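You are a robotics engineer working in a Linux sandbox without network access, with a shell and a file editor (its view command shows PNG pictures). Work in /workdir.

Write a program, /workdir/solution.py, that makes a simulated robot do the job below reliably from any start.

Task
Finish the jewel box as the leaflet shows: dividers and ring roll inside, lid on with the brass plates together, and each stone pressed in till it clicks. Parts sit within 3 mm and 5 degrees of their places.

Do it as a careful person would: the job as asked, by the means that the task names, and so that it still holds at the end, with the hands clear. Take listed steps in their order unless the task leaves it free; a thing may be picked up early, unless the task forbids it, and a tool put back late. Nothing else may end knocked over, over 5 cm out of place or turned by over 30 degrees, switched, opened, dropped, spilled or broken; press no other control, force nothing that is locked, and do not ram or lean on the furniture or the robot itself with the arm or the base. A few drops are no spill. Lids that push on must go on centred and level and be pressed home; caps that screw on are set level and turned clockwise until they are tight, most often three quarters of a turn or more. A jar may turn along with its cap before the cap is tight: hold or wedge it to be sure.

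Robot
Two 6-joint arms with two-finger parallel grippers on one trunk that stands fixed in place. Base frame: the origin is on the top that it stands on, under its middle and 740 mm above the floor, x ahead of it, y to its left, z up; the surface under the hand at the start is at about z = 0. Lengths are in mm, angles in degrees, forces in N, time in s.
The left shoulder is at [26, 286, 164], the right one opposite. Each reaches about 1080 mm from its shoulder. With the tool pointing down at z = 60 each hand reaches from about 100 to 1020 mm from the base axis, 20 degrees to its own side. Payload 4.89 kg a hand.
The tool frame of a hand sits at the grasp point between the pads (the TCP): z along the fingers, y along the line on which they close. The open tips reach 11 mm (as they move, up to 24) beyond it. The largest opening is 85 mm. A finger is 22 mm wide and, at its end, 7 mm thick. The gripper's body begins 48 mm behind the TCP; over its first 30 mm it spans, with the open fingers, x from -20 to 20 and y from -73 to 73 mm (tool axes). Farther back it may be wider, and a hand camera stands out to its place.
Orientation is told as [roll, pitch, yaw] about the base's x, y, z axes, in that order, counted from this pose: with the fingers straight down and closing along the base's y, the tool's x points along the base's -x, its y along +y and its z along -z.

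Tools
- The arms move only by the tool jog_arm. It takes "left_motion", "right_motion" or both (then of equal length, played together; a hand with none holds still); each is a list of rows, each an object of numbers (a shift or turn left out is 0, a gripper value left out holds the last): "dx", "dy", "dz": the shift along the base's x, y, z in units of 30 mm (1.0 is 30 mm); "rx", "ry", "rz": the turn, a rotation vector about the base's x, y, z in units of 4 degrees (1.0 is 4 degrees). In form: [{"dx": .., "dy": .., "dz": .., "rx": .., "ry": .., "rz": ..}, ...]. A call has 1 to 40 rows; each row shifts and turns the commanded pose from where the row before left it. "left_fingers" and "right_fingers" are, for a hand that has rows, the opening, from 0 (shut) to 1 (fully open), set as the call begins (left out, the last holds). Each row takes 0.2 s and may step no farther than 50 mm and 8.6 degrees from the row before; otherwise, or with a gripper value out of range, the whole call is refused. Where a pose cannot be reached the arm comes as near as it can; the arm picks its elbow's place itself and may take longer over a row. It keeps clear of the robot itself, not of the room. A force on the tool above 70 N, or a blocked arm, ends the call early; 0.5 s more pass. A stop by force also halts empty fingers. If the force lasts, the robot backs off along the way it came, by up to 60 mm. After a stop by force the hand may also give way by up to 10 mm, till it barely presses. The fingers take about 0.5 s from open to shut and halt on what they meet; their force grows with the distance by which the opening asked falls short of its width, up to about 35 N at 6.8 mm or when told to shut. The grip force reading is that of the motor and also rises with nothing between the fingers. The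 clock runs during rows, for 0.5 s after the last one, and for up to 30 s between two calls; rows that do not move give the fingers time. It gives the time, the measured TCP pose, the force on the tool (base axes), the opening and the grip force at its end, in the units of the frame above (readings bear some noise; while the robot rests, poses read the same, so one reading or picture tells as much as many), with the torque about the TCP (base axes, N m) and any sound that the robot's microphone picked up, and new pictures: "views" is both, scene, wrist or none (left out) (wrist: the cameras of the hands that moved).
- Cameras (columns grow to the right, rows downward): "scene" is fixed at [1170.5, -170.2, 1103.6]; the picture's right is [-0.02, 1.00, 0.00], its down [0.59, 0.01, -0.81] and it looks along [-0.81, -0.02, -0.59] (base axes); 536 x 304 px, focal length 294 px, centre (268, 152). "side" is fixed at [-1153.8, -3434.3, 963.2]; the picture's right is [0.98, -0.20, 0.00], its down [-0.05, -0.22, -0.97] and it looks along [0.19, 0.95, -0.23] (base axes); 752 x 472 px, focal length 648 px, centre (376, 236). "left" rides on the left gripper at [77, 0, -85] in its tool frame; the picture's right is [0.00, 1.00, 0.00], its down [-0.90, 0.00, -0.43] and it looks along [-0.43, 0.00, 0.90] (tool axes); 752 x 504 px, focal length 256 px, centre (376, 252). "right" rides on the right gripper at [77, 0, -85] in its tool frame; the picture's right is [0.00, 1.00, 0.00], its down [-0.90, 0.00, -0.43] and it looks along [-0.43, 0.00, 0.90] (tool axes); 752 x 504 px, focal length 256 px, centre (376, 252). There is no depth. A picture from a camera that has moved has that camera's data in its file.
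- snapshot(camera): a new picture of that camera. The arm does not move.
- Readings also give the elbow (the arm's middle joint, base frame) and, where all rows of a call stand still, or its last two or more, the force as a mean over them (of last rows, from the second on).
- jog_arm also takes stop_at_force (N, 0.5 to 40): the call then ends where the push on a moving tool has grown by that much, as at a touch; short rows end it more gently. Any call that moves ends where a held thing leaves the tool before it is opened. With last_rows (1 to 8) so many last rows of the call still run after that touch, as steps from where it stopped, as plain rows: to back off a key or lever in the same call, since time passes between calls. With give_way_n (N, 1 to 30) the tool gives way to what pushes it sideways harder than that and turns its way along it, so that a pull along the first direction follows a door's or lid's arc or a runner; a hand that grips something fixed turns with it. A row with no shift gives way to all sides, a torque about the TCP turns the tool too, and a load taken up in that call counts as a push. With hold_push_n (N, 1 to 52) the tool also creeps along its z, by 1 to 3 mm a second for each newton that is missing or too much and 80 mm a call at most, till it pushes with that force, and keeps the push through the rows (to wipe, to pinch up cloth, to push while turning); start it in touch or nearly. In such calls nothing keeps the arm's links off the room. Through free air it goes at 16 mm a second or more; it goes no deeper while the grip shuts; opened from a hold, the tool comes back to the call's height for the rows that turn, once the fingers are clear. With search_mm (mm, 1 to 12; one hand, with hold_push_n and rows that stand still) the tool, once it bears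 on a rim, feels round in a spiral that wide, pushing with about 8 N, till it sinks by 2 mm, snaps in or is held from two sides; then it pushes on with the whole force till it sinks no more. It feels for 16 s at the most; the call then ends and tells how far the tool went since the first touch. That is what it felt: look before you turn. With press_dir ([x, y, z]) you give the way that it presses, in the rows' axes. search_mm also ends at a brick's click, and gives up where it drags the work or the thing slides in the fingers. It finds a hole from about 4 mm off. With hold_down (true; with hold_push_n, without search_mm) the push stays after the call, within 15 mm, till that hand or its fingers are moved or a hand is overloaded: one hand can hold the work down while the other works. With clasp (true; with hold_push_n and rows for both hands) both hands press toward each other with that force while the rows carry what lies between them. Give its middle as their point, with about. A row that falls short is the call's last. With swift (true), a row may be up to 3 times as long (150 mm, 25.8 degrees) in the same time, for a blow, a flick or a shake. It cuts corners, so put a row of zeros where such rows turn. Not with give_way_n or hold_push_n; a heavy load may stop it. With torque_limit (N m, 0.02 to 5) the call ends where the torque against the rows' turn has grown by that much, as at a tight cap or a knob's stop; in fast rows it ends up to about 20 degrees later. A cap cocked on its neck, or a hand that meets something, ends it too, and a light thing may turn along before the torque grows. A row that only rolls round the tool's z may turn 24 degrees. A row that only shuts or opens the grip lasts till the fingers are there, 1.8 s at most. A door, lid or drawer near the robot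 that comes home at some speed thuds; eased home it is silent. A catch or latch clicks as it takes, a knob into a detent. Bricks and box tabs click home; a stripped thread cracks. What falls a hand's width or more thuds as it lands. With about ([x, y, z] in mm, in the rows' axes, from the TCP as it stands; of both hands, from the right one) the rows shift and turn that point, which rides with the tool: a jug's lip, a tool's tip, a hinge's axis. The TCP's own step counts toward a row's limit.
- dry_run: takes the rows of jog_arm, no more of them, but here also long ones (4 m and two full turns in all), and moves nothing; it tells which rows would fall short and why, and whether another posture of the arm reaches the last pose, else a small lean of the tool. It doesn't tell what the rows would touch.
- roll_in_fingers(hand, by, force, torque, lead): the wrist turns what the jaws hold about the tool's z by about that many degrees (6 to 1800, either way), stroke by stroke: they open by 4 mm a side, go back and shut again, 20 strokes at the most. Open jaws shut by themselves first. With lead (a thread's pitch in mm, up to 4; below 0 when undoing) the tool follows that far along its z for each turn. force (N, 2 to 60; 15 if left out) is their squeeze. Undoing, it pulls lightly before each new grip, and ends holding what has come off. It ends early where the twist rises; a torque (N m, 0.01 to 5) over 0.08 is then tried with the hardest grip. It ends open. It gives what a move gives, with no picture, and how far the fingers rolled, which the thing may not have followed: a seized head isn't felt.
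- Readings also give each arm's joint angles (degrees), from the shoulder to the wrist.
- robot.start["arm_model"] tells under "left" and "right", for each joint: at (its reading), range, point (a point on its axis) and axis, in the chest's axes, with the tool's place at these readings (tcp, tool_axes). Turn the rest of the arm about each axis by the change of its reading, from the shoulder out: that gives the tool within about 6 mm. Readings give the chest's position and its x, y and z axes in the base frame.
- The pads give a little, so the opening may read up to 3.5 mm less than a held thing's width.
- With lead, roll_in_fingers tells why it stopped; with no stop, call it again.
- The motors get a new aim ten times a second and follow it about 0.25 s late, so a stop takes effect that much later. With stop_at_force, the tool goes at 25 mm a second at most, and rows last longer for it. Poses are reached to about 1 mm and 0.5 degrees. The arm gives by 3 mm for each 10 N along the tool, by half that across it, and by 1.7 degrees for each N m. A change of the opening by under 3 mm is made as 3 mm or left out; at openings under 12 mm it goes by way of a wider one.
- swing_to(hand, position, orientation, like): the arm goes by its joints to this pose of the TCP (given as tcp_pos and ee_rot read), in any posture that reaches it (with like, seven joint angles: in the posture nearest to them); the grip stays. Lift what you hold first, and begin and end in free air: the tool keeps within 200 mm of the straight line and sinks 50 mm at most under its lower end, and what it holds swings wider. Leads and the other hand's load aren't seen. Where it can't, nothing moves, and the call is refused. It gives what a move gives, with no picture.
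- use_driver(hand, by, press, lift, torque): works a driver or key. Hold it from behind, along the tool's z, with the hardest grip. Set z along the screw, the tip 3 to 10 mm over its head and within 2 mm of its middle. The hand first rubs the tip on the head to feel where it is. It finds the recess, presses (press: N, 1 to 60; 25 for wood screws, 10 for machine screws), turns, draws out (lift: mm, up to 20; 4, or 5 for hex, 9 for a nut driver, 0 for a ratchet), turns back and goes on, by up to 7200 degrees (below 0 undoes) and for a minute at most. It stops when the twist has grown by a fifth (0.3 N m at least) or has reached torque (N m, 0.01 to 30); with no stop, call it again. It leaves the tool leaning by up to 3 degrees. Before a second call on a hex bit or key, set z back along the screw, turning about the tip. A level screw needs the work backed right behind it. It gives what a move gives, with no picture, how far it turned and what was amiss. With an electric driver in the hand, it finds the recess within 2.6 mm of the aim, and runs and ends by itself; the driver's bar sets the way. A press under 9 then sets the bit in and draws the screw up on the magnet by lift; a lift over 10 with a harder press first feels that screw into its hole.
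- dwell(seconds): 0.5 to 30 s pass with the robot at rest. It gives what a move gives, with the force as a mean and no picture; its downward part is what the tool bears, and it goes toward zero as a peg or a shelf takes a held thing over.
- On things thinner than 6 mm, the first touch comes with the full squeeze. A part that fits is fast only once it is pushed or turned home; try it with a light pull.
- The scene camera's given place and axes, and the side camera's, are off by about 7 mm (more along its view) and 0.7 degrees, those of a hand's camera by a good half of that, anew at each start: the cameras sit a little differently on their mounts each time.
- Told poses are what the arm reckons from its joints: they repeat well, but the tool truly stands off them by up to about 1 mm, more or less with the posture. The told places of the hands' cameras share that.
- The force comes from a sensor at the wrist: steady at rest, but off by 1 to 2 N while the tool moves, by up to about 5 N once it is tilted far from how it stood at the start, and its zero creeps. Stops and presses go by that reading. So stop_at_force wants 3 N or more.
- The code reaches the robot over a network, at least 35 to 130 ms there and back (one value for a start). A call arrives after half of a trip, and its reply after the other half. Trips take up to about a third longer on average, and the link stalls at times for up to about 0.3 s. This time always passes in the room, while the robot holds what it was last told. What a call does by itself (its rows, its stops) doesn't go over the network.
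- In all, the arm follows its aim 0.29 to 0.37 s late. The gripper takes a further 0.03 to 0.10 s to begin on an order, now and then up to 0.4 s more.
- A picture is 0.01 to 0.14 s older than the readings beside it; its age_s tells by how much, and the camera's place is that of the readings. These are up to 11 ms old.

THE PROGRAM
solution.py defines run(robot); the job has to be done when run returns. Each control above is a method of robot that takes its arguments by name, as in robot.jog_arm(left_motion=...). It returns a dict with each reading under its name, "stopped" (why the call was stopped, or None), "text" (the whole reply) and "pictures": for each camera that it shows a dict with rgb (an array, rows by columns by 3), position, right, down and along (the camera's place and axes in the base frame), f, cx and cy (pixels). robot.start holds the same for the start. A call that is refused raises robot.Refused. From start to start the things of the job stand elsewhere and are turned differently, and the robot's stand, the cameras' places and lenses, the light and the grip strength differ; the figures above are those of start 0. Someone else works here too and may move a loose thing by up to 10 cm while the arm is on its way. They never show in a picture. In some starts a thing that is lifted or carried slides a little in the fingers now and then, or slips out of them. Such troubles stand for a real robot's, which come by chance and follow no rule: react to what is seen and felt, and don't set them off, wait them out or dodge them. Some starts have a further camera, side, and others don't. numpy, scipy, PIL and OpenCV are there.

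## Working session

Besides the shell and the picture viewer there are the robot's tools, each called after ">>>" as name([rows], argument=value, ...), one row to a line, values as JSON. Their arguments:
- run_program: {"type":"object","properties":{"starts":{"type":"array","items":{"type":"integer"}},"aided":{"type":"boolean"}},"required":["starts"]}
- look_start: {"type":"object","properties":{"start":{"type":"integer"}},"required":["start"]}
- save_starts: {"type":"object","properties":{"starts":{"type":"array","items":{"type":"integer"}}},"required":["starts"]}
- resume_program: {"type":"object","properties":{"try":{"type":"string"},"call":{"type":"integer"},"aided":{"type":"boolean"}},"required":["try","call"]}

Start 0 reads:
t: 0.0
left_tcp_pos: [586.6, 149.9, 324.1]
left_ee_rot: [0.0, 0.0, 0.0]
left_wrist_force: [0.0, 0.0, 0.0]
left_moment: [0.0, 0.0, 0.0]
left_width: 85.1
left_gripper_force: 0.1
left_joint angles: [14.1, 11.5, 0.0, 80.6, 92.1, 90.0, 14.1]
left_elbow: [141.1, 393.2, 579.8]
right_tcp_pos: [641.6, -433.6, 285.3]
right_ee_rot: [0.0, -0.1, -0.1]
right_wrist_force: [0.0, 0.0, 0.0]
right_moment: [0.0, 0.0, 0.0]
right_width: 85.1
right_gripper_force: 0.0
right_joint angles: [-14.7, 10.5, 0.0, 87.5, 98.1, 90.0, -14.5]
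right_elbow: [137.1, -433.1, 581.9]
chest position: [0.1, 0.0, 164.0]
chest axes: [[1.0, 0.0, 0.0], [0.0, 1.0, 0.0], [0.0, 0.0, 1.0]]
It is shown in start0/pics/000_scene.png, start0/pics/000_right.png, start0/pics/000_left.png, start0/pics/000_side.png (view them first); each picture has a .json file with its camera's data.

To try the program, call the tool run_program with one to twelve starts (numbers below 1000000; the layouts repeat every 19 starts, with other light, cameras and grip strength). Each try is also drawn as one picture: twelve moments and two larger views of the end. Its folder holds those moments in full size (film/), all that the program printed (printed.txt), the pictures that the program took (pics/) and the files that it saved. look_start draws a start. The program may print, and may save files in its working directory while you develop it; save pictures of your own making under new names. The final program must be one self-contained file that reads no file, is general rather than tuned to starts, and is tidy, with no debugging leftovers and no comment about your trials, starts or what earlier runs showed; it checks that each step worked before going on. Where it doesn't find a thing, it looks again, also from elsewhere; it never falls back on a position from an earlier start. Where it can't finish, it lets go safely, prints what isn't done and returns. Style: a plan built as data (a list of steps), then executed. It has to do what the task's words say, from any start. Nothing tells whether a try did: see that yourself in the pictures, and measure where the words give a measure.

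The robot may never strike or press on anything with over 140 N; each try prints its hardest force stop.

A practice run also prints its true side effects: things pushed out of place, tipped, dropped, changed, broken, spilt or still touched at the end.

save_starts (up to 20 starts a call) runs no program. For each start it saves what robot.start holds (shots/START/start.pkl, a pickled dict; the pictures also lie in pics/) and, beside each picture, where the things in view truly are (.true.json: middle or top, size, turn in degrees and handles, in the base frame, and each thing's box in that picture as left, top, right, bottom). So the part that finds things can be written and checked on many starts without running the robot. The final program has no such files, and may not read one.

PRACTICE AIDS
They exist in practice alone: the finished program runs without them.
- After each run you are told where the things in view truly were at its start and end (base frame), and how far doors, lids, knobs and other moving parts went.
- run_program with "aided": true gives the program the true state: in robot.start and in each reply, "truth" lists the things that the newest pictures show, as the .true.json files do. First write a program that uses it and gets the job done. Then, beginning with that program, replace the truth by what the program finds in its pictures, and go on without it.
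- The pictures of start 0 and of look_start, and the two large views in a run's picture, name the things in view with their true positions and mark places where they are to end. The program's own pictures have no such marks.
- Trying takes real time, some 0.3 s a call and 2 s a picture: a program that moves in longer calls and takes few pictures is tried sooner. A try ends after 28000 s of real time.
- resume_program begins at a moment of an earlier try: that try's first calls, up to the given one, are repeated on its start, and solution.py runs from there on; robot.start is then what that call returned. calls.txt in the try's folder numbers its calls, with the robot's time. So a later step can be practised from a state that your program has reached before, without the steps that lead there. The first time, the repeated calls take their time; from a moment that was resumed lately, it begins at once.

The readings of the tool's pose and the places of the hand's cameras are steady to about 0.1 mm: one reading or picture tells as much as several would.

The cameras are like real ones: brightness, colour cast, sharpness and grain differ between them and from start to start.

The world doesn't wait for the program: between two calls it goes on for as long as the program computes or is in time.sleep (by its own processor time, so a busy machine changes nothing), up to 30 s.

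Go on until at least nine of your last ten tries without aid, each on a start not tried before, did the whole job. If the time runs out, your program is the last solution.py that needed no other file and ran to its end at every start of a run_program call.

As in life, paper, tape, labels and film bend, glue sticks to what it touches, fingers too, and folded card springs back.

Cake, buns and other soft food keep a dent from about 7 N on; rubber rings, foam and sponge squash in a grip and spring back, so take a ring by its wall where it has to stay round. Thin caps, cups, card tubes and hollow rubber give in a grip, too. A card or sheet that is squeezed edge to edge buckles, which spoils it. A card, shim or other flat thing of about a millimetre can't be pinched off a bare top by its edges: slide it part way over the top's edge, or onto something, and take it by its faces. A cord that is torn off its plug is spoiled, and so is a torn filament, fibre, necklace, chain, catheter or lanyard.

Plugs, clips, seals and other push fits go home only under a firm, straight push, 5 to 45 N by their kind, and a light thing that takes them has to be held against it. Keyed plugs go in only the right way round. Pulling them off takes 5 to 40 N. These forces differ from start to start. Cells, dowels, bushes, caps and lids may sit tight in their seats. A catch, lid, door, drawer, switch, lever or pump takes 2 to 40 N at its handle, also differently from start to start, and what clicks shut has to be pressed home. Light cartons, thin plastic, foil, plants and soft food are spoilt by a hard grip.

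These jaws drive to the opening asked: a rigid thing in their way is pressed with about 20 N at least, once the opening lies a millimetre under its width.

```bash
cd /workdir; ls -laR . | head -60; cat start0/pics/*.json | head -200; nproc; python3 -V
```

```text
.:
total 16
drwxr-xr-x  4 agent agent 4096 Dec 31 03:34 .
drwxr-xr-x 22 root  root  4096 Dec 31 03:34 ..
drwxr-xr-x  2 agent agent 4096 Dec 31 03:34 pics
drwxr-xr-x  3 agent agent 4096 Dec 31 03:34 start0

./pics:
total 8
drwxr-xr-x 2 agent agent 4096 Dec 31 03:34 .
drwxr-xr-x 4 agent agent 4096 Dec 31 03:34 ..

./start0:
total 12
drwxr-xr-x 3 agent agent 4096 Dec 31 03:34 .
drwxr-xr-x 4 agent agent 4096 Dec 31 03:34 ..
drwxr-xr-x 2 agent agent 4096 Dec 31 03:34 pics

./start0/pics:
total 1852
drwxr-xr-x 2 agent agent   4096 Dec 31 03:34 .
drwxr-xr-x 3 agent agent   4096 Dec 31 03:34 ..
-rw-r--r-- 1 agent agent    190 Jan  1  1970 000_left.json
-rw-r--r-- 1 agent agent 560016 Jan  1  1970 000_left.png
-rw-r--r-- 1 agent agent    193 Jan  1  1970 000_right.json
-rw-r--r-- 1 agent agent 464541 Jan  1  1970 000_right.png
-rw-r--r-- 1 agent agent    197 Jan  1  1970 000_scene.json
-rw-r--r-- 1 agent agent 275219 Jan  1  1970 000_scene.png
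-rw-r--r-- 1 agent agent    197 Jan  1  1970 000_side.json
-rw-r--r-- 1 agent agent 564160 Jan  1  1970 000_side.png
{"position": [510.0, 150.3, 408.9], "right": [-0.0001, 1.0, -0.0001], "down": [0.9032, 0.0002, 0.4292], "along": [0.4292, 0.0, -0.9032], "f": 256.5, "cx": 376.0, "cy": 252.0, "age_s": 0.096}{"position": [564.8, -433.4, 370.1], "right": [0.0021, 1.0, 0.0001], "down": [0.9023, -0.002, 0.4311], "along": [0.4311, -0.0009, -0.9023], "f": 256.5, "cx": 376.0, "cy": 252.0, "age_s": 0.125}{"position": [1170.5, -170.2, 1103.6], "right": [-0.0217, 0.9998, 0.0], "down": [0.5877, 0.0128, -0.809], "along": [-0.8088, -0.0176, -0.5878], "f": 294.2, "cx": 268.0, "cy": 152.0, "age_s": 0.101}{"position": [-1153.8, -3434.3, 963.2], "right": [0.9802, -0.1982, 0.0], "down": [-0.0452, -0.2235, -0.9737], "along": [0.193, 0.9543, -0.228], "f": 648.4, "cx": 376.0, "cy": 236.0, "age_s": 0.094}2
Python 3.13.15
```

View /workdir/start0/pics/000_scene.png

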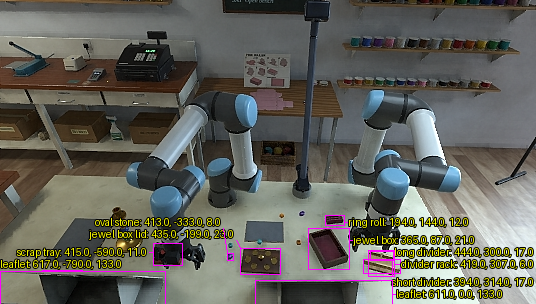

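View /workdir/start0/pics/000_right.png

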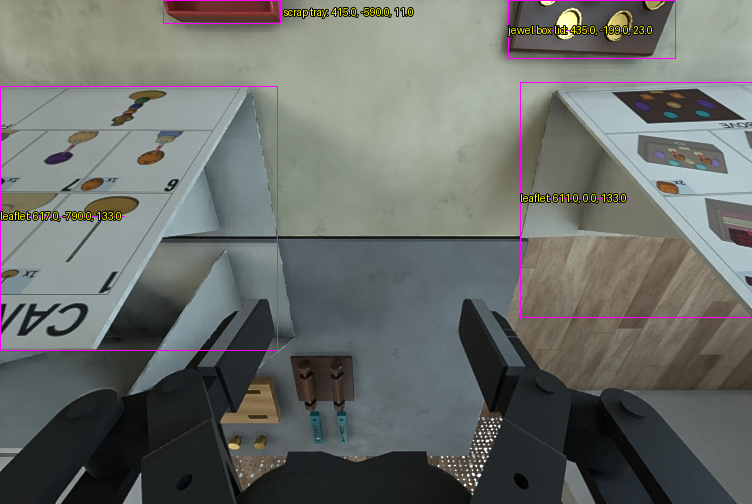

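View /workdir/start0/pics/000_left.png

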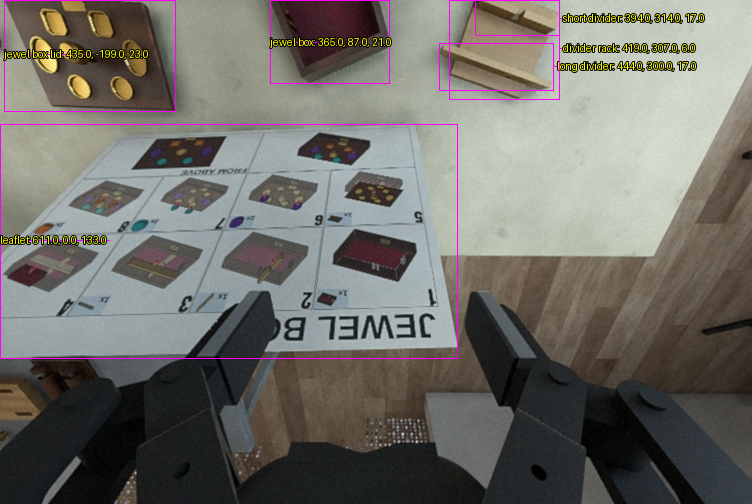

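View /workdir/start0/pics/000_side.png

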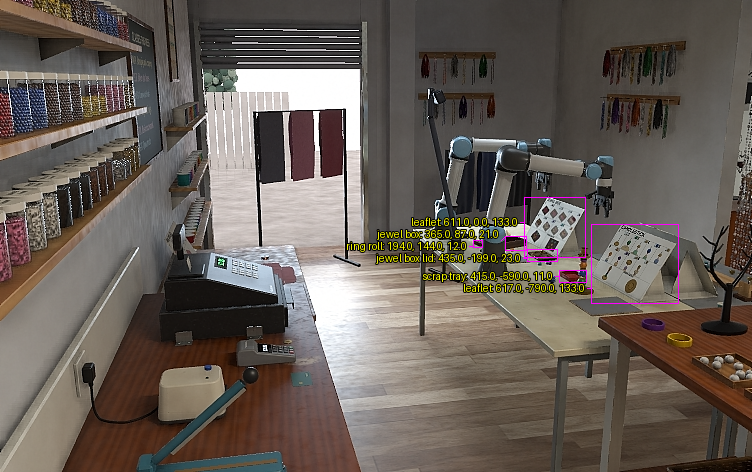

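>>> save_starts(starts=[0,1,2,3,4,5,6,7,8,9,10,11,12,13,14,15,16,17,18])

```text
shots/0: start.pkl, pics/000_scene.true.json, pics/000_right.true.json, pics/000_left.true.json, pics/000_side.true.json
shots/1: start.pkl, pics/000_scene.true.json, pics/000_right.true.json, pics/000_left.true.json, pics/000_side.true.json
shots/2: start.pkl, pics/000_scene.true.json, pics/000_right.true.json, pics/000_left.true.json, pics/000_side.true.json
shots/3: start.pkl, pics/000_scene.true.json, pics/000_right.true.json, pics/000_left.true.json, pics/000_side.true.json
shots/4: start.pkl, pics/000_scene.true.json, pics/000_right.true.json, pics/000_left.true.json, pics/000_side.true.json
shots/5: start.pkl, pics/000_scene.true.json, pics/000_right.true.json, pics/000_left.true.json, pics/000_side.true.json
shots/6: start.pkl, pics/000_scene.true.json, pics/000_right.true.json, pics/000_left.true.json, pics/000_side.true.json
shots/7: start.pkl, pics/000_scene.true.json, pics/000_right.true.json, pics/000_left.true.json, pics/000_side.true.json
shots/8: start.pkl, pics/000_scene.true.json, pics/000_right.true.json, pics/000_left.true.json, pics/000_side.true.json
shots/9: start.pkl, pics/000_scene.true.json, pics/000_right.true.json, pics/000_left.true.json, pics/000_side.true.json
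shots/10: start.pkl, pics/000_scene.true.json, pics/000_right.true.json, pics/000_left.true.json, pics/000_side.true.json
shots/11: start.pkl, pics/000_scene.true.json, pics/000_right.true.json, pics/000_left.true.json, pics/000_side.true.json
shots/12: start.pkl, pics/000_scene.true.json, pics/000_right.true.json, pics/000_left.true.json, pics/000_side.true.json
shots/13: start.pkl, pics/000_scene.true.json, pics/000_right.true.json, pics/000_left.true.json, pics/000_side.true.json
shots/14: start.pkl, pics/000_scene.true.json, pics/000_right.true.json, pics/000_left.true.json, pics/000_side.true.json
shots/15: start.pkl, pics/000_scene.true.json, pics/000_right.true.json, pics/000_left.true.json, pics/000_side.true.json
shots/16: start.pkl, pics/000_scene.true.json, pics/000_right.true.json, pics/000_left.true.json, pics/000_side.true.json
shots/17: start.pkl, pics/000_scene.true.json, pics/000_right.true.json, pics/000_left.true.json, pics/000_side.true.json
shots/18: start.pkl, pics/000_scene.true.json, pics/000_right.true.json, pics/000_left.true.json, pics/000_side.true.json
```

```bash
cd /workdir; ls -R shots/0; cat shots/0/pics/000_scene.true.json; echo; cat shots/0/pics/000_left.true.json; python3 -c "
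import pickle
d=pickle.load(open('shots/0/start.pkl','rb'))
for k,v in d.items():
    if k=='pictures':
        for c,p in v.items(): print(c,{kk:(vv if kk!='rgb' else vv.shape) for kk,vv in p.items()})
    else: print(k,v)
"
```

```text
shots/0:
pics
start.pkl

shots/0/pics:
000_left.json
000_left.png
000_left.true.json
000_right.json
000_right.png
000_right.true.json
000_scene.json
000_scene.png
000_scene.true.json
000_side.json
000_side.png
000_side.true.json
{"time_s": 0.0, "things": [{"name": "jewel box", "centre": [365.0, 87.0, 21.0], "size": [160.0, 110.0, 42.0], "yaw": -160.0, "tilt": 0, "foot_top_z": [0.0, 42.0], "box": [308, 228, 349, 269]}, {"name": "short divider", "centre": [394.0, 314.0, 17.0], "size": [93.0, 6.0, 25.0], "yaw": -106.0, "tilt": 0, "foot_top_z": [4.0, 29.0], "box": [370, 251, 393, 260]}, {"name": "long divider", "centre": [444.0, 300.0, 17.0], "size": [143.0, 6.0, 25.0], "yaw": -106.0, "tilt": 0, "foot_top_z": [4.0, 29.0], "box": [363, 259, 400, 273]}, {"name": "ring roll", "centre": [194.0, 144.0, 12.0], "size": [80.0, 36.0, 24.0], "yaw": 101.0, "tilt": 0, "foot_top_z": [0.0, 24.0], "box": [325, 215, 344, 225]}, {"name": "jewel box lid", "centre": [435.0, -199.0, 23.0], "size": [160.0, 110.0, 46.0], "yaw": -92.0, "tilt": 0, "foot_top_z": [0.0, 46.0], "box": [240, 248, 280, 274]}, {"name": "oval stone", "centre": [413.0, -333.0, 8.0], "size": [22.0, 32.0, 16.0], "yaw": -126.0, "tilt": 0, "foot_top_z": [0.0, 16.0], "box": [227, 253, 233, 260]}, {"name": "leaflet", "centre": [611.0, 0.0, 133.0], "size": [420.0, 193.0, 265.0], "yaw": -88.0, "tilt": 0, "foot_top_z": [0.0, 265.0], "box": [255, 280, 392, 304]}, {"name": "scrap tray", "centre": [415.0, -590.0, 11.0], "size": [110.0, 90.0, 22.0], "yaw": -90.0, "tilt": 0, "foot_top_z": [0.0, 22.0], "box":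 [153, 243, 182, 265]}, {"name": "divider rack", "centre": [419.0, 307.0, 6.0], "size": [100.0, 90.0, 12.0], "yaw": -106.0, "tilt": 0, "foot_top_z": [0.0, 12.0], "box": [368, 250, 394, 276]}, {"name": "leaflet", "centre": [617.0, -790.0, 133.0], "size": [420.0, 193.0, 265.0], "yaw": -90.0, "tilt": 0, "foot_top_z": [0.0, 265.0], "box": [0, 271, 165, 304]}]}
{"time_s": 0.0, "things": [{"name": "jewel box", "centre": [365.0, 87.0, 21.0], "size": [160.0, 110.0, 42.0], "yaw": -160.0, "tilt": 0, "foot_top_z": [0.0, 42.0], "box": [270, 0, 389, 83]}, {"name": "short divider", "centre": [394.0, 314.0, 17.0], "size": [93.0, 6.0, 25.0], "yaw": -106.0, "tilt": 0, "foot_top_z": [4.0, 29.0], "box": [475, 0, 559, 35]}, {"name": "long divider", "centre": [444.0, 300.0, 17.0], "size": [143.0, 6.0, 25.0], "yaw": -106.0, "tilt": 0, "foot_top_z": [4.0, 29.0], "box": [439, 43, 553, 90]}, {"name": "ring roll", "centre": [194.0, 144.0, 12.0], "size": [80.0, 36.0, 24.0], "yaw": 101.0, "tilt": 0, "foot_top_z": [0.0, 24.0]}, {"name": "jewel box lid", "centre": [435.0, -199.0, 23.0], "size": [160.0, 110.0, 46.0], "yaw": -92.0, "tilt": 0, "foot_top_z": [0.0, 46.0], "box": [4, 0, 175, 111]}, {"name": "oval stone", "centre": [413.0, -333.0, 8.0], "size": [22.0, 32.0, 16.0], "yaw": -126.0, "tilt": 0, "foot_top_z": [0.0, 16.0]}, {"name": "leaflet", "centre": [611.0, 0.0, 133.0], "size": [420.0, 193.0, 265.0], "yaw": -88.0, "tilt": 0, "foot_top_z": [0.0, 265.0], "box": [0, 124, 457, 358]}, {"name": "scrap tray", "centre": [415.0, -590.0, 11.0], "size": [110.0, 90.0, 22.0], "yaw": -90.0, "tilt": 0, "foot_top_z": [0.0, 22.0]}, {"name": "divider rack", "centre": [419.0, 307.0, 6.0], "size": [100.0, 90.0, 12.0], "yaw": -106.0, "tilt": 0, "foot_top_z": [0.0, 12.0], "box": [449, 0, 559, 99]}, {"name": "leaflet",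 "centre": [617.0, -790.0, 133.0], "size": [420.0, 193.0, 265.0], "yaw": -90.0, "tilt": 0, "foot_top_z": [0.0, 265.0]}]}stopped None
text t: 0.0
left_tcp_pos: [586.6, 149.9, 324.1]
left_ee_rot: [0.0, 0.0, 0.0]
left_wrist_force: [0.0, 0.0, 0.0]
left_moment: [0.0, 0.0, 0.0]
left_width: 85.1
left_gripper_force: 0.1
left_joint angles: [14.1, 11.5, 0.0, 80.6, 92.1, 90.0, 14.1]
left_elbow: [141.1, 393.2, 579.8]
right_tcp_pos: [641.6, -433.6, 285.3]
right_ee_rot: [0.0, -0.1, -0.1]
right_wrist_force: [0.0, 0.0, 0.0]
right_moment: [0.0, 0.0, 0.0]
right_width: 85.1
right_gripper_force: 0.0
right_joint angles: [-14.7, 10.5, 0.0, 87.5, 98.1, 90.0, -14.5]
right_elbow: [137.1, -433.1, 581.9]
chest position: [0.1, 0.0, 164.0]
chest axes: [[1.0, 0.0, 0.0], [0.0, 1.0, 0.0], [0.0, 0.0, 1.0]]
t 0.0
left_tcp_pos [586.6, 149.9, 324.1]
left_ee_rot [0.0, 0.0, 0.0]
left_wrist_force [0.0, 0.0, 0.0]
left_moment [0.0, 0.0, 0.0]
left_width 85.1
left_gripper_force 0.1
left_joint angles [14.1, 11.5, 0.0, 80.6, 92.1, 90.0, 14.1]
left_elbow [141.1, 393.2, 579.8]
right_tcp_pos [641.6, -433.6, 285.3]
right_ee_rot [0.0, -0.1, -0.1]
right_wrist_force [0.0, 0.0, 0.0]
right_moment [0.0, 0.0, 0.0]
right_width 85.1
right_gripper_force 0.0
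right_joint angles [-14.7, 10.5, 0.0, 87.5, 98.1, 90.0, -14.5]
right_elbow [137.1, -433.1, 581.9]
chest position [0.1, 0.0, 164.0]
chest axes [[1.0, 0.0, 0.0], [0.0, 1.0, 0.0], [0.0, 0.0, 1.0]]
scene {'position': array([1170.5, -170.2, 1103.6]), 'right': array([-0.0217,  0.9998,  0.    ]), 'down': array([ 0.5877,  0.0128, -0.809 ]), 'along': array([-0.8088, -0.0176, -0.5878]), 'f': 294.2, 'cx': 268.0, 'cy': 152.0, 'age_s': 0.101, 'rgb': (304, 536, 3)}
right {'position': array([ 564.8, -433.4,  370.1]), 'right': array([2.1e-03, 1.0e+00, 1.0e-04]), 'down': array([ 0.9023, -0.002 ,  0.4311]), 'along': array([ 4.311e-01, -9.000e-04, -9.023e-01]), 'f': 256.5, 'cx': 376.0, 'cy': 252.0, 'age_s': 0.125, 'rgb': (504, 752, 3)}
left {'position': array([510. , 150.3, 408.9]), 'right': array([-1.e-04,  1.e+00, -1.e-04]), 'down': array([9.032e-01, 2.000e-04, 4.292e-01]), 'along': array([ 0.4292,  0.    , -0.9032]), 'f': 256.5, 'cx': 376.0, 'cy': 252.0, 'age_s': 0.096, 'rgb': (504, 752, 3)}
side {'position': array([-1153.8, -3434.3,   963.2]), 'right': array([ 0.9802, -0.1982,  0.    ]), 'down': array([-0.0452, -0.2235, -0.9737]), 'along': array([ 0.193 ,  0.9543, -0.228 ]), 'f': 648.4, 'cx': 376.0, 'cy': 236.0, 'age_s': 0.094, 'rgb': (472, 752, 3)}
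arm_model {'left': {'at': [14.06, 11.5, 0.0, 80.59, 92.09, 89.97, 14.06], 'range': [[-170.0, 170.0], [-95.0, 112.0], [0.0, 0.0], [2.0, 164.0], [-66.0, 273.0], [-170.0, 170.0], [-175.0, 175.0]], 'point': [[60.0, 420.0, 0.0], [26.5, 286.1, 0.0], [26.5, 286.1, 0.0], [140.5, 392.6, 416.5], [520.5, 297.4, 402.1], [489.6, 174.2, 402.1], [586.6, 149.9, 302.1]], 'axis': [[0.0, 0.0, -1.0], [0.243, 0.97, 0.0], [0.0, 0.0, 0.0], [0.243, 0.97, 0.0], [-0.243, -0.97, 0.0], [0.97, -0.243, -0.0001], [0.0002, 0.0005, 1.0]], 'slides': [False, False, False, False, False, False, False], 'tcp': [586.6, 149.8, 160.1], 'tool_axes': [[-1.0, 0.0, 0.0002], [0.0, 1.0, -0.0005], [-0.0002, -0.0005, -1.0]]}, 'right': {'at': [-14.66, 10.49, 0.0, 87.52, 98.11, 89.98, -14.53], 'range': [[-170.0, 170.0], [-95.0, 112.0], [0.0, 0.0], [2.0, 164.0], [-66.0, 273.0], [-170.0, 170.0], [-175.0, 175.0]], 'point': [[60.0, -420.0, 0.0], [94.9, -286.5, 0.0], [94.9, -286.5, 0.0], [136.6, -432.8, 417.9], [512.2, -531.0, 363.3], [544.3, -408.2, 363.3], [641.2, -433.5, 263.5]], 'axis': [[0.0, 0.0, 1.0], [0.2531, 0.9674, 0.0], [0.0, 0.0, 0.0], [0.2531, 0.9674, 0.0], [-0.2531, -0.9674, 0.0], [-0.9674, 0.2531, -0.0017], [0.0018, -0.0001, -1.0]], 'slides': [False, False, False, False, False, False, False], 'tcp': [641.5, -433.5, 121.4], 'tool_axes': [[-1.0, 0.0022, -0.0018], [0.0022, 1.0, -0.0001], [0.0018, -0.0001, -1.0]]}}
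```

```bash
cd /workdir; python3 -c "
import json,glob,pickle
for s in range(19):
    seen={}
    for f in glob.glob(f'shots/{s}/pics/*.true.json'):
        for t in json.load(open(f))['things']:
            seen[(t['name'],tuple(t['centre']))]=t
    d=pickle.load(open(f'shots/{s}/start.pkl','rb'))
    print('---',s,d['left_tcp_pos'],d['left_ee_rot'],d['right_tcp_pos'],d['right_ee_rot'],list(d['pictures']), d['pictures']['scene']['position'], d['pictures']['left']['f'],d['pictures']['left']['rgb'].shape)
    for k,t in sorted(seen.items()): print('  ',t['name'],t['centre'],t['size'],t['yaw'],t['tilt'], [k for k in t if k not in('name','centre','size','yaw','tilt','foot_top_z','box')])
"
```

```text
--- 0 [586.6, 149.9, 324.1] [0.0, 0.0, 0.0] [641.6, -433.6, 285.3] [0.0, -0.1, -0.1] ['scene', 'right', 'left', 'side'] [1170.5 -170.2 1103.6] 256.5 (504, 752, 3)
   divider rack [419.0, 307.0, 6.0] [100.0, 90.0, 12.0] -106.0 0 []
   jewel box [365.0, 87.0, 21.0] [160.0, 110.0, 42.0] -160.0 0 []
   jewel box lid [435.0, -199.0, 23.0] [160.0, 110.0, 46.0] -92.0 0 []
   leaflet [611.0, 0.0, 133.0] [420.0, 193.0, 265.0] -88.0 0 []
   leaflet [617.0, -790.0, 133.0] [420.0, 193.0, 265.0] -90.0 0 []
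   long divider [444.0, 300.0, 17.0] [143.0, 6.0, 25.0] -106.0 0 []
   oval stone [413.0, -333.0, 8.0] [22.0, 32.0, 16.0] -126.0 0 []
   ring roll [194.0, 144.0, 12.0] [80.0, 36.0, 24.0] 101.0 0 []
   scrap tray [415.0, -590.0, 11.0] [110.0, 90.0, 22.0] -90.0 0 []
   short divider [394.0, 314.0, 17.0] [93.0, 6.0, 25.0] -106.0 0 []
--- 1 [535.1, 168.8, 332.8] [0.0, 0.1, 0.1] [603.1, -407.0, 352.9] [-0.1, 0.0, 0.0] ['scene', 'right', 'left', 'side'] [-654.9  678.3 1484.9] 256.5 (504, 752, 3)
   divider rack [327.0, 214.0, 6.0] [100.0, 90.0, 12.0] -121.0 0 []
   jewel box [293.0, 8.0, 21.0] [160.0, 110.0, 42.0] 170.0 0 []
   jewel box lid [407.0, -260.0, 23.0] [160.0, 110.0, 46.0] -92.0 0 []
   leaflet [606.0, -76.0, 133.0] [420.0, 193.0, 265.0] -88.0 0 []
   long divider [349.0, 201.0, 17.0] [143.0, 6.0, 25.0] -121.0 0 []
   oval stone [149.0, -177.0, 8.0] [22.0, 32.0, 16.0] -174.0 0 []
   oval stone [390.0, -426.0, 8.0] [22.0, 32.0, 16.0] 83.0 0 []
   ring roll [256.0, -126.0, 12.0] [80.0, 36.0, 24.0] -64.0 0 []
   round stone [159.0, -262.0, 8.0] [21.0, 21.0, 16.0] 56.0 0 []
   round stone [198.0, 110.0, 8.0] [21.0, 21.0, 16.0] 116.0 0 []
   short divider [304.0, 227.0, 17.0] [93.0, 6.0, 25.0] -121.0 0 []
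   square stone [212.0, -168.0, 7.0] [19.0, 19.0, 14.0] -1.0 180 []
   square stone [245.0, -450.0, 7.0] [19.0, 19.0, 14.0] -19.0 0 []
--- 2 [550.8, 109.2, 335.7] [-0.1, -0.1, 0.0] [463.8, -315.6, 322.8] [0.0, 0.0, 0.0] ['scene', 'right', 'left', 'side'] [ -478.  -1871.3  1500. ] 256.5 (504, 752, 3)
   divider rack [441.0, 152.0, 6.0] [100.0, 90.0, 12.0] -77.0 0 []
   jewel box [241.0, 176.0, 21.0] [160.0, 110.0, 42.0] -49.0 0 []
   jewel box lid [418.0, -220.0, 23.0] [160.0, 110.0, 46.0] -86.0 0 []
   leaflet [613.0, -40.0, 133.0] [420.0, 193.0, 265.0] -89.0 0 []
   long divider [466.0, 158.0, 17.0] [143.0, 6.0, 25.0] -77.0 0 []
   oval stone [336.0, -411.0, 8.0] [22.0, 32.0, 16.0] -53.0 0 []
   oval stone [437.0, 16.0, 8.0] [22.0, 32.0, 16.0] 32.0 0 []
   ring roll [270.0, -42.0, 12.0] [80.0, 36.0, 24.0] 106.0 0 []
   round stone [351.0, -13.0, 8.0] [21.0, 21.0, 16.0] -171.0 0 []
   round stone [449.0, -73.0, 8.0] [21.0, 21.0, 16.0] -5.0 0 []
   short divider [416.0, 146.0, 17.0] [93.0, 6.0, 25.0] -77.0 0 []
   square stone [266.0, -291.0, 13.0] [19.0, 19.0, 14.0] -72.0 0 []
   square stone [310.0, -351.0, 7.0] [19.0, 19.0, 14.0] -156.0 0 []
   stone board [218.0, -220.0, 3.0] [180.0, 120.0, 6.0] -93.0 0 []
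--- 3 [557.5, 65.2, 306.5] [0.0, 0.0, 0.0] [570.6, -476.0, 296.8] [0.0, -0.1, -0.1] ['scene', 'right', 'left', 'side'] [ 638.1   32.4 1519.2] 256.5 (504, 752, 3)
   divider rack [349.0, 32.0, 6.0] [100.0, 90.0, 12.0] -104.0 0 []
   jewel box [195.0, 176.0, 21.0] [160.0, 110.0, 42.0] 93.0 0 []
   jewel box lid [420.0, -261.0, 23.0] [160.0, 110.0, 46.0] 95.0 0 []
   leaflet [605.0, -32.0, 133.0] [420.0, 193.0, 265.0] -87.0 0 []
   long divider [374.0, 26.0, 17.0] [143.0, 6.0, 25.0] -104.0 0 []
   oval stone [339.0, -80.0, 8.0] [22.0, 32.0, 16.0] 14.0 0 []
   ring roll [206.0, -17.0, 12.0] [80.0, 36.0, 24.0] 32.0 0 []
   round stone [151.0, -222.0, 8.0] [21.0, 21.0, 16.0] -10.0 0 []
   scrap tray [415.0, -690.0, 11.0] [110.0, 90.0, 22.0] -90.0 0 []
   short divider [324.0, 39.0, 17.0] [93.0, 6.0, 25.0] -104.0 0 []
   square stone [357.0, -144.0, 7.0] [19.0, 19.0, 14.0] -53.0 0 []
   square stone [449.0, -55.0, 7.0] [19.0, 19.0, 14.0] 152.0 0 []
--- 4 [558.5, 429.2, 344.9] [0.0, -0.1, 0.1] [557.9, -62.2, 278.9] [0.1, -0.1, -0.1] ['scene', 'right', 'left', 'side'] [  508.8 -1567.1  1402.4] 256.5 (504, 752, 3)
   divider rack [392.0, 361.0, 6.0] [100.0, 90.0, 12.0] -59.0 0 []
   jewel box [335.0, 82.0, 21.0] [160.0, 110.0, 42.0] -95.0 0 []
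   jewel box lid [564.0, -168.0, 23.0] [160.0, 110.0, 46.0] 75.0 0 []
   leaflet [596.0, 193.0, 133.0] [420.0, 193.0, 265.0] -89.0 0 []
   long divider [414.0, 374.0, 17.0] [143.0, 6.0, 25.0] -59.0 0 []
   oval stone [428.0, -46.0, 8.0] [22.0, 32.0, 16.0] 14.0 0 []
   ring roll [171.0, 283.0, 12.0] [80.0, 36.0, 24.0] -41.0 0 []
   round stone [341.0, 237.0, 8.0] [21.0, 21.0, 16.0] 32.0 0 []
   short divider [370.0, 347.0, 17.0] [93.0, 6.0, 25.0] -59.0 0 []
   square stone [447.0, 74.0, 7.0] [19.0, 19.0, 14.0] 55.0 0 []
   stone board [273.0, -140.0, 3.0] [180.0, 120.0, 6.0] -90.0 0 []
--- 5 [505.9, 444.3, 324.0] [0.1, -0.1, -0.1] [473.7, -32.7, 348.4] [0.0, 0.0, 0.0] ['scene', 'right', 'left', 'side'] [-9.41e+01 -5.00e-01  8.36e+02] 256.5 (504, 752, 3)
   divider rack [342.0, 338.0, 6.0] [100.0, 90.0, 12.0] -122.0 0 []
   jewel box [166.0, 167.0, 21.0] [160.0, 110.0, 42.0] -3.0 0 []
   jewel box lid [512.0, -250.0, 23.0] [160.0, 110.0, 46.0] 75.0 0 []
   leaflet [617.0, 80.0, 133.0] [420.0, 193.0, 265.0] -90.0 0 []
   long divider [364.0, 324.0, 17.0] [143.0, 6.0, 25.0] -122.0 0 []
   oval stone [211.0, 26.0, 8.0] [22.0, 32.0, 16.0] 80.0 0 []
   oval stone [396.0, -19.0, 8.0] [22.0, 32.0, 16.0] 124.0 0 []
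   ring roll [456.0, 109.0, 12.0] [80.0, 36.0, 24.0] -118.0 0 []
   round stone [244.0, -269.0, 8.0] [21.0, 21.0, 16.0] -92.0 0 []
   round stone [275.0, 9.0, 8.0] [21.0, 21.0, 16.0] -137.0 0 []
   short divider [320.0, 352.0, 17.0] [93.0, 6.0, 25.0] -122.0 0 []
   square stone [350.0, 142.0, 7.0] [19.0, 19.0, 14.0] -31.0 0 []
   square stone [456.0, 5.0, 7.0] [19.0, 19.0, 14.0] 143.0 0 []
   stone board [273.0, -140.0, 3.0] [180.0, 120.0, 6.0] -90.0 0 []
--- 6 [509.8, 309.9, 263.0] [0.0, 0.0, -0.1] [549.1, -114.7, 296.0] [0.1, -0.1, 0.0] ['scene', 'right', 'left', 'side'] [    2.7 -1933.6  1196.8] 256.5 (504, 752, 3)
   divider rack [377.0, 255.0, 6.0] [100.0, 90.0, 12.0] -68.0 0 []
   jewel box [415.0, 44.0, 21.0] [160.0, 110.0, 42.0] -82.0 0 []
   jewel box lid [449.0, -158.0, 23.0] [160.0, 110.0, 46.0] 85.0 0 []
   leaflet [613.0, 158.0, 133.0] [420.0, 193.0, 265.0] -89.0 0 []
   long divider [401.0, 265.0, 17.0] [143.0, 6.0, 25.0] -68.0 0 []
   oval stone [203.0, 183.0, 8.0] [22.0, 32.0, 16.0] -140.0 0 []
   oval stone [205.0, -68.0, 14.0] [22.0, 32.0, 16.0] 67.0 0 []
   ring roll [318.0, 429.0, 12.0] [80.0, 36.0, 24.0] 75.0 0 []
   round stone [306.0, 56.0, 8.0] [21.0, 21.0, 16.0] -114.0 0 []
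   short divider [353.0, 246.0, 17.0] [93.0, 6.0, 25.0] -68.0 0 []
   square stone [309.0, 162.0, 7.0] [19.0, 19.0, 14.0] -37.0 0 []
--- 7 [474.4, 11.7, 294.1] [0.0, 0.0, 0.0] [458.0, -322.9, 345.4] [0.1, 0.2, 0.0] ['scene', 'right', 'left', 'side'] [1386.6 -479.5 1282.5] 256.5 (504, 752, 3)
   divider rack [410.0, 216.0, 6.0] [100.0, 90.0, 12.0] -94.0 0 []
   jewel box [195.0, -28.0, 21.0] [160.0, 110.0, 42.0] 4.0 0 []
   jewel box lid [417.0, -270.0, 23.0] [160.0, 110.0, 46.0] -81.0 0 []
   leaflet [617.0, -20.0, 133.0] [420.0, 193.0, 265.0] -90.0 0 []
   long divider [436.0, 214.0, 17.0] [143.0, 6.0, 25.0] -94.0 0 []
   oval stone [282.0, -357.0, 14.0] [22.0, 32.0, 16.0] 122.0 0 []
   oval stone [348.0, -130.0, 8.0] [22.0, 32.0, 16.0] 1.0 0 []
   ring roll [258.0, 228.0, 12.0] [80.0, 36.0, 24.0] 105.0 0 []
   round stone [324.0, -42.0, 8.0] [21.0, 21.0, 16.0] -9.0 0 []
   round stone [481.0, 20.0, 8.0] [21.0, 21.0, 16.0] -172.0 0 []
   short divider [385.0, 218.0, 17.0] [93.0, 6.0, 25.0] -94.0 0 []
   stone board [260.0, -270.0, 3.0] [180.0, 120.0, 6.0] -90.0 0 []
--- 8 [682.4, 341.0, 279.5] [0.0, 0.1, 0.0] [524.9, -199.4, 296.0] [0.0, 0.1, 0.0] ['scene', 'right', 'left', 'side'] [-96.8  10.7 834.6] 256.5 (504, 752, 3)
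   divider rack [412.0, 292.0, 6.0] [100.0, 90.0, 12.0] -58.0 0 []
   jewel box [384.0, 87.0, 21.0] [160.0, 110.0, 42.0] -11.0 0 []
   jewel box lid [411.0, -188.0, 23.0] [160.0, 110.0, 46.0] -88.0 0 []
   leaflet [608.0, 35.0, 133.0] [420.0, 193.0, 265.0] -91.0 0 []
   long divider [434.0, 306.0, 17.0] [143.0, 6.0, 25.0] -58.0 0 []
   oval stone [169.0, -299.0, 8.0] [22.0, 32.0, 16.0] -52.0 0 []
   oval stone [329.0, 188.0, 8.0] [22.0, 32.0, 16.0] -98.0 0 []
   ring roll [154.0, 264.0, 12.0] [80.0, 36.0, 24.0] 113.0 0 []
   round stone [112.0, 62.0, 8.0] [21.0, 21.0, 16.0] -55.0 0 []
   round stone [220.0, 89.0, 8.0] [21.0, 21.0, 16.0] 154.0 0 []
   short divider [390.0, 278.0, 17.0] [93.0, 6.0, 25.0] -58.0 0 []
   square stone [210.0, -29.0, 7.0] [19.0, 19.0, 14.0] 134.0 0 []
   square stone [389.0, -64.0, 7.0] [19.0, 19.0, 14.0] 126.0 0 []
   stone board [273.0, -190.0, 3.0] [180.0, 120.0, 6.0] -90.0 0 []
--- 9 [539.9, 268.3, 268.3] [0.0, 0.0, 0.0] [499.8, -254.5, 324.8] [0.0, 0.0, 0.0] ['scene', 'right', 'left', 'side'] [ 298.6 1338.1  868.8] 256.5 (504, 752, 3)
   divider rack [367.0, 246.0, 6.0] [100.0, 90.0, 12.0] -87.0 0 []
   jewel box [366.0, 76.0, 21.0] [160.0, 110.0, 42.0] 171.0 0 []
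   jewel box lid [428.0, -250.0, 23.0] [160.0, 110.0, 46.0] -100.0 0 []
   leaflet [617.0, 30.0, 133.0] [420.0, 193.0, 265.0] -90.0 0 []
   long divider [393.0, 248.0, 17.0] [143.0, 6.0, 25.0] -87.0 0 []
   oval stone [135.0, -136.0, 12.0] [22.0, 32.0, 16.0] -83.0 18 []
   oval stone [353.0, -29.0, 8.0] [22.0, 32.0, 16.0] -12.0 0 []
   ring roll [161.0, 147.0, 12.0] [80.0, 36.0, 24.0] -12.0 0 []
   round stone [295.0, -24.0, 8.0] [21.0, 21.0, 16.0] 151.0 0 []
   round stone [329.0, -74.0, 8.0] [21.0, 21.0, 16.0] -170.0 0 []
   short divider [341.0, 245.0, 17.0] [93.0, 6.0, 25.0] -87.0 0 []
   stone board [203.0, -184.0, 3.0] [180.0, 120.0, 6.0] -85.0 0 []
--- 10 [554.1, 89.9, 303.9] [0.0, 0.0, 0.1] [491.5, -269.9, 268.9] [-0.1, 0.0, -0.1] ['scene', 'right', 'left', 'side'] [ 852.9 -875.1 1444.7] 256.5 (504, 752, 3)
   divider rack [388.0, 228.0, 6.0] [100.0, 90.0, 12.0] -75.0 0 []
   jewel box [170.0, 86.0, 21.0] [160.0, 110.0, 42.0] 21.0 0 []
   jewel box lid [342.0, 33.0, 23.0] [160.0, 110.0, 46.0] -91.0 0 []
   leaflet [611.0, -65.0, 133.0] [420.0, 193.0, 265.0] -88.0 0 []
   long divider [413.0, 235.0, 17.0] [143.0, 6.0, 25.0] -75.0 0 []
   oval stone [351.0, -295.0, 11.0] [22.0, 32.0, 16.0] 156.0 13 []
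   oval stone [458.0, -153.0, 8.0] [22.0, 32.0, 16.0] 129.0 0 []
   ring roll [230.0, 267.0, 12.0] [80.0, 36.0, 24.0] 41.0 0 []
   short divider [363.0, 221.0, 17.0] [93.0, 6.0, 25.0] -75.0 0 []
   square stone [377.0, -382.0, 7.0] [19.0, 19.0, 14.0] 94.0 0 []
   stone board [305.0, -192.0, 3.0] [180.0, 120.0, 6.0] -91.0 0 []
--- 11 [540.8, 370.9, 287.3] [0.0, -0.1, 0.1] [557.3, -66.3, 311.7] [0.1, -0.1, 0.0] ['scene', 'right', 'left', 'side'] [1102.2 -559.  1099.7] 256.5 (504, 752, 3)
   divider rack [292.0, 301.0, 6.0] [100.0, 90.0, 12.0] -72.0 0 []
   jewel box [161.0, 128.0, 21.0] [160.0, 110.0, 42.0] 3.0 0 []
   jewel box lid [377.0, -51.0, 23.0] [160.0, 110.0, 46.0] -112.0 0 []
   leaflet [567.0, 130.0, 133.0] [420.0, 193.0, 265.0] -90.0 0 []
   long divider [317.0, 309.0, 17.0] [143.0, 6.0, 25.0] -72.0 0 []
   oval stone [101.0, -33.0, 8.0] [22.0, 32.0, 16.0] -170.0 0 []
   ring roll [384.0, 123.0, 12.0] [80.0, 36.0, 24.0] -41.0 0 []
   round stone [348.0, -215.0, 8.0] [21.0, 21.0, 16.0] 76.0 0 []
   round stone [426.0, 240.0, 8.0] [21.0, 21.0, 16.0] -50.0 0 []
   short divider [267.0, 293.0, 17.0] [93.0, 6.0, 25.0] -72.0 0 []
   square stone [101.0, -164.0, 7.0] [19.0, 19.0, 14.0] 171.0 0 []
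--- 12 [481.9, 355.3, 282.3] [0.1, -0.1, -0.1] [555.7, -78.0, 346.5] [0.0, -0.1, 0.0] ['scene', 'right', 'left', 'side'] [ 1294.  -1246.   1284.8] 256.5 (504, 752, 3)
   divider rack [421.0, 209.0, 6.0] [100.0, 90.0, 12.0] -93.0 0 []
   jewel box [193.0, 265.0, 21.0] [160.0, 110.0, 42.0] 158.0 0 []
   jewel box lid [430.0, -320.0, 23.0] [160.0, 110.0, 46.0] 109.0 0 []
   leaflet [617.0, 30.0, 133.0] [420.0, 193.0, 265.0] -90.0 0 []
   long divider [447.0, 208.0, 17.0] [143.0, 6.0, 25.0] -93.0 0 []
   oval stone [318.0, 54.0, 8.0] [22.0, 32.0, 16.0] -133.0 0 []
   oval stone [417.0, -51.0, 8.0] [22.0, 32.0, 16.0] -32.0 0 []
   ring roll [173.0, 92.0, 12.0] [80.0, 36.0, 24.0] 121.0 0 []
   round stone [230.0, -21.0, 8.0] [21.0, 21.0, 16.0] 46.0 0 []
   short divider [395.0, 210.0, 17.0] [93.0, 6.0, 25.0] -93.0 0 []
   square stone [274.0, -9.0, 7.0] [19.0, 19.0, 14.0] -142.0 0 []
   square stone [344.0, 105.0, 7.0] [19.0, 19.0, 14.0] 58.0 0 []
--- 13 [571.0, 355.6, 254.2] [0.0, 0.0, 0.0] [535.6, -166.1, 318.0] [0.1, 0.0, 0.0] ['scene', 'right', 'left', 'side'] [-101.1   -9.7  831.2] 256.5 (504, 752, 3)
   divider rack [340.0, 345.0, 6.0] [100.0, 90.0, 12.0] -91.0 0 []
   jewel box [240.0, 153.0, 21.0] [160.0, 110.0, 42.0] 81.0 0 []
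   jewel box lid [319.0, -146.0, 23.0] [160.0, 110.0, 46.0] -87.0 0 []
   leaflet [505.0, 106.0, 133.0] [420.0, 193.0, 265.0] -88.0 0 []
   long divider [366.0, 344.0, 17.0] [143.0, 6.0, 25.0] -91.0 0 []
   oval stone [35.0, 99.0, 8.0] [22.0, 32.0, 16.0] 131.0 0 []
   oval stone [237.0, 20.0, 8.0] [22.0, 32.0, 16.0] 106.0 0 []
   ring roll [355.0, 111.0, 12.0] [80.0, 36.0, 24.0] 93.0 0 []
   short divider [314.0, 346.0, 17.0] [93.0, 6.0, 25.0] -91.0 0 []
--- 14 [545.5, 129.9, 249.4] [-0.1, 0.0, 0.3] [599.2, -290.9, 266.3] [0.0, 0.0, 0.0] ['scene', 'right', 'left', 'side'] [-98.  -26.7 837.4] 256.5 (504, 752, 3)
   divider rack [386.0, 250.0, 6.0] [100.0, 90.0, 12.0] -54.0 0 []
   jewel box [355.0, 75.0, 21.0] [160.0, 110.0, 42.0] 76.0 0 []
   jewel box lid [431.0, -140.0, 23.0] [160.0, 110.0, 46.0] -91.0 0 []
   leaflet [610.0, 20.0, 133.0] [420.0, 193.0, 265.0] -90.0 0 []
   long divider [407.0, 265.0, 17.0] [143.0, 6.0, 25.0] -54.0 0 []
   oval stone [173.0, -351.0, 8.0] [22.0, 32.0, 16.0] 163.0 0 []
   oval stone [314.0, -82.0, 12.0] [22.0, 32.0, 16.0] -46.0 20 []
   ring roll [514.0, 279.0, 12.0] [80.0, 36.0, 24.0] 14.0 0 []
   round stone [116.0, -249.0, 8.0] [21.0, 21.0, 16.0] 56.0 0 []
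   round stone [182.0, -6.0, 8.0] [21.0, 21.0, 16.0] -179.0 0 []
   scrap tray [415.0, -590.0, 11.0] [110.0, 90.0, 22.0] -90.0 0 []
   short divider [365.0, 235.0, 17.0] [93.0, 6.0, 25.0] -54.0 0 []
   square stone [138.0, -171.0, 7.0] [19.0, 19.0, 14.0] 41.0 0 []
   square stone [243.0, -14.0, 7.0] [19.0, 19.0, 14.0] 9.0 0 []
   stone board [266.0, -178.0, 3.0] [180.0, 120.0, 6.0] -90.0 0 []
--- 15 [638.6, 237.5, 253.9] [0.0, 0.0, 0.0] [515.3, -220.9, 337.0] [0.1, 0.0, 0.0] ['scene', 'right', 'left', 'side'] [ 305.7 1096.1  680.2] 256.5 (504, 752, 3)
   divider rack [396.0, 285.0, 6.0] [100.0, 90.0, 12.0] -55.0 0 []
   jewel box [237.0, 135.0, 21.0] [160.0, 110.0, 42.0] -103.0 0 []
   jewel box lid [174.0, -28.0, 23.0] [160.0, 110.0, 46.0] -178.0 0 []
   leaflet [617.0, 30.0, 133.0] [420.0, 193.0, 265.0] -90.0 0 []
   long divider [418.0, 300.0, 17.0] [143.0, 6.0, 25.0] -55.0 0 []
   oval stone [350.0, -318.0, 8.0] [22.0, 32.0, 16.0] 76.0 0 []
   oval stone [475.0, 28.0, 8.0] [22.0, 32.0, 16.0] 164.0 0 []
   ring roll [222.0, 299.0, 12.0] [80.0, 36.0, 24.0] -143.0 0 []
   round stone [362.0, -15.0, 8.0] [21.0, 21.0, 16.0] -70.0 0 []
   short divider [375.0, 270.0, 17.0] [93.0, 6.0, 25.0] -55.0 0 []
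   square stone [395.0, -165.0, 7.0] [19.0, 19.0, 14.0] -148.0 0 []
   square stone [408.0, -204.0, 7.0] [19.0, 19.0, 14.0] 86.0 0 []
   stone board [273.0, -190.0, 3.0] [180.0, 120.0, 6.0] -90.0 0 []
--- 16 [630.8, 160.3, 286.1] [0.0, 0.0, 0.0] [510.5, -324.1, 254.9] [0.0, -0.1, -0.1] ['scene', 'right', 'left', 'side'] [1053.3  308.5 1583.1] 256.5 (504, 752, 3)
   divider rack [385.0, 165.0, 6.0] [100.0, 90.0, 12.0] -81.0 0 []
   jewel box [247.0, 65.0, 21.0] [160.0, 110.0, 42.0] -93.0 0 []
   jewel box lid [380.0, -319.0, 23.0] [160.0, 110.0, 46.0] 83.0 0 []
   leaflet [565.0, -91.0, 133.0] [420.0, 193.0, 265.0] -89.0 0 []
   long divider [411.0, 169.0, 17.0] [143.0, 6.0, 25.0] -81.0 0 []
   oval stone [192.0, -353.0, 8.0] [22.0, 32.0, 16.0] -48.0 0 []
   ring roll [87.0, 265.0, 12.0] [80.0, 36.0, 24.0] -73.0 0 []
   round stone [353.0, -83.0, 8.0] [21.0, 21.0, 16.0] -53.0 0 []
   round stone [393.0, 42.0, 8.0] [21.0, 21.0, 16.0] -4.0 0 []
   scrap tray [365.0, -640.0, 11.0] [110.0, 90.0, 22.0] -90.0 0 []
   short divider [359.0, 161.0, 17.0] [93.0, 6.0, 25.0] -81.0 0 []
   stone board [223.0, -240.0, 3.0] [180.0, 120.0, 6.0] -90.0 0 []
--- 17 [557.7, 61.6, 282.6] [0.0, 0.0, 0.1] [527.7, -353.1, 335.3] [0.1, 0.0, 0.0] ['scene', 'right', 'left', 'side'] [   0.  1176.7  490.7] 256.5 (504, 752, 3)
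   divider rack [413.0, 261.0, 6.0] [100.0, 90.0, 12.0] -125.0 0 []
   jewel box [252.0, 30.0, 21.0] [160.0, 110.0, 42.0] 133.0 0 []
   jewel box lid [470.0, -305.0, 23.0] [160.0, 110.0, 46.0] 120.0 0 []
   leaflet [610.0, 54.0, 133.0] [420.0, 193.0, 265.0] -89.0 0 []
   long divider [434.0, 246.0, 17.0] [143.0, 6.0, 25.0] -125.0 0 []
   oval stone [281.0, -350.0, 8.0] [22.0, 32.0, 16.0] 133.0 0 []
   oval stone [388.0, -164.0, 8.0] [22.0, 32.0, 16.0] -110.0 0 []
   ring roll [200.0, 311.0, 12.0] [80.0, 36.0, 24.0] -20.0 0 []
   round stone [336.0, -305.0, 8.0] [21.0, 21.0, 16.0] 125.0 0 []
   round stone [439.0, 48.0, 8.0] [21.0, 21.0, 16.0] 77.0 0 []
   scrap tray [415.0, -590.0, 11.0] [110.0, 90.0, 22.0] -90.0 0 []
   short divider [392.0, 276.0, 17.0] [93.0, 6.0, 25.0] -125.0 0 []
   square stone [384.0, 71.0, 7.0] [19.0, 19.0, 14.0] -179.0 0 []
   square stone [416.0, -1.0, 7.0] [19.0, 19.0, 14.0] 28.0 0 []
   stone board [273.0, -190.0, 3.0] [180.0, 120.0, 6.0] -90.0 0 []
--- 18 [386.6, -38.3, 334.8] [0.0, 0.0, 0.0] [370.1, -470.6, 269.1] [-0.1, 0.0, 0.0] ['scene', 'right', 'left', 'side'] [1649.7 -335.4 1570.7] 256.5 (504, 752, 3)
   cracked bead [285.0, -730.0, 15.0] [36.0, 36.0, 30.0] -90.0 0 []
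   divider rack [390.0, 146.0, 6.0] [100.0, 90.0, 12.0] -74.0 0 []
   jewel box [334.0, -52.0, 21.0] [160.0, 110.0, 42.0] 89.0 0 []
   jewel box lid [423.0, -348.0, 23.0] [160.0, 110.0, 46.0] -82.0 0 []
   leaflet [610.0, -79.0, 133.0] [420.0, 193.0, 265.0] -89.0 0 []
   long divider [415.0, 153.0, 17.0] [143.0, 6.0, 25.0] -74.0 0 []
   oval stone [286.0, 115.0, 8.0] [22.0, 32.0, 16.0] 173.0 0 []
   oval stone [297.0, -461.0, 8.0] [22.0, 32.0, 16.0] 30.0 0 []
   ring roll [106.0, -88.0, 12.0] [80.0, 36.0, 24.0] 65.0 0 []
   round stone [222.0, -33.0, 8.0] [21.0, 21.0, 16.0] 27.0 0 []
   round stone [377.0, -180.0, 8.0] [21.0, 21.0, 16.0] -114.0 0 []
   scrap tray [415.0, -690.0, 11.0] [110.0, 90.0, 22.0] -90.0 0 []
   short divider [365.0, 139.0, 17.0] [93.0, 6.0, 25.0] -74.0 0 []
   square stone [174.0, -317.0, 13.0] [19.0, 19.0, 14.0] 108.0 0 []
   square stone [234.0, -119.0, 7.0] [19.0, 19.0, 14.0] 148.0 0 []
   stone board [214.0, -268.0, 3.0] [180.0, 120.0, 6.0] -92.0 0 []
```

```bash
cd /workdir; mkdir -p tmp; python3 -c "
from PIL import Image, ImageDraw
import pickle
for part,rng in enumerate([range(0,9),range(9,19)]):
    W=Image.new('RGB',(536*3,304*4))
    for i,s in enumerate(rng):
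        d=pickle.load(open(f'shots/{s}/start.pkl','rb'))
        im=Image.fromarray(d['pictures']['scene']['rgb']); print(s,im.size,d['pictures']['scene']['f'],d['pictures']['left']['f'],d['pictures']['right']['f'])
        im=im.resize((536,304))
        ImageDraw.Draw(im).text((5,5),str(s),fill=(255,255,0))
        W.paste(im,(536*(i%3),304*(i//3)))
    W.save(f'tmp/scenes{part}.png')
"
```

```text
0 (536, 304) 294.2 256.5 256.5
1 (536, 304) 290.0 256.5 256.5
2 (536, 304) 281.8 256.5 256.5
3 (536, 304) 205.6 256.5 256.5
4 (536, 304) 288.8 256.5 256.5
5 (536, 304) 212.6 256.5 256.5
6 (536, 304) 259.4 256.5 256.5
7 (536, 304) 361.5 256.5 256.5
8 (536, 304) 187.0 256.5 256.5
9 (536, 304) 405.7 256.5 256.5
10 (536, 304) 309.0 256.5 256.5
11 (536, 304) 305.9 256.5 256.5
12 (536, 304) 357.8 256.5 256.5
13 (536, 304) 200.1 256.5 256.5
14 (536, 304) 224.9 256.5 256.5
15 (536, 304) 346.1 256.5 256.5
16 (536, 304) 266.5 256.5 256.5
17 (536, 304) 393.7 256.5 256.5
18 (536, 304) 404.5 256.5 256.5
```

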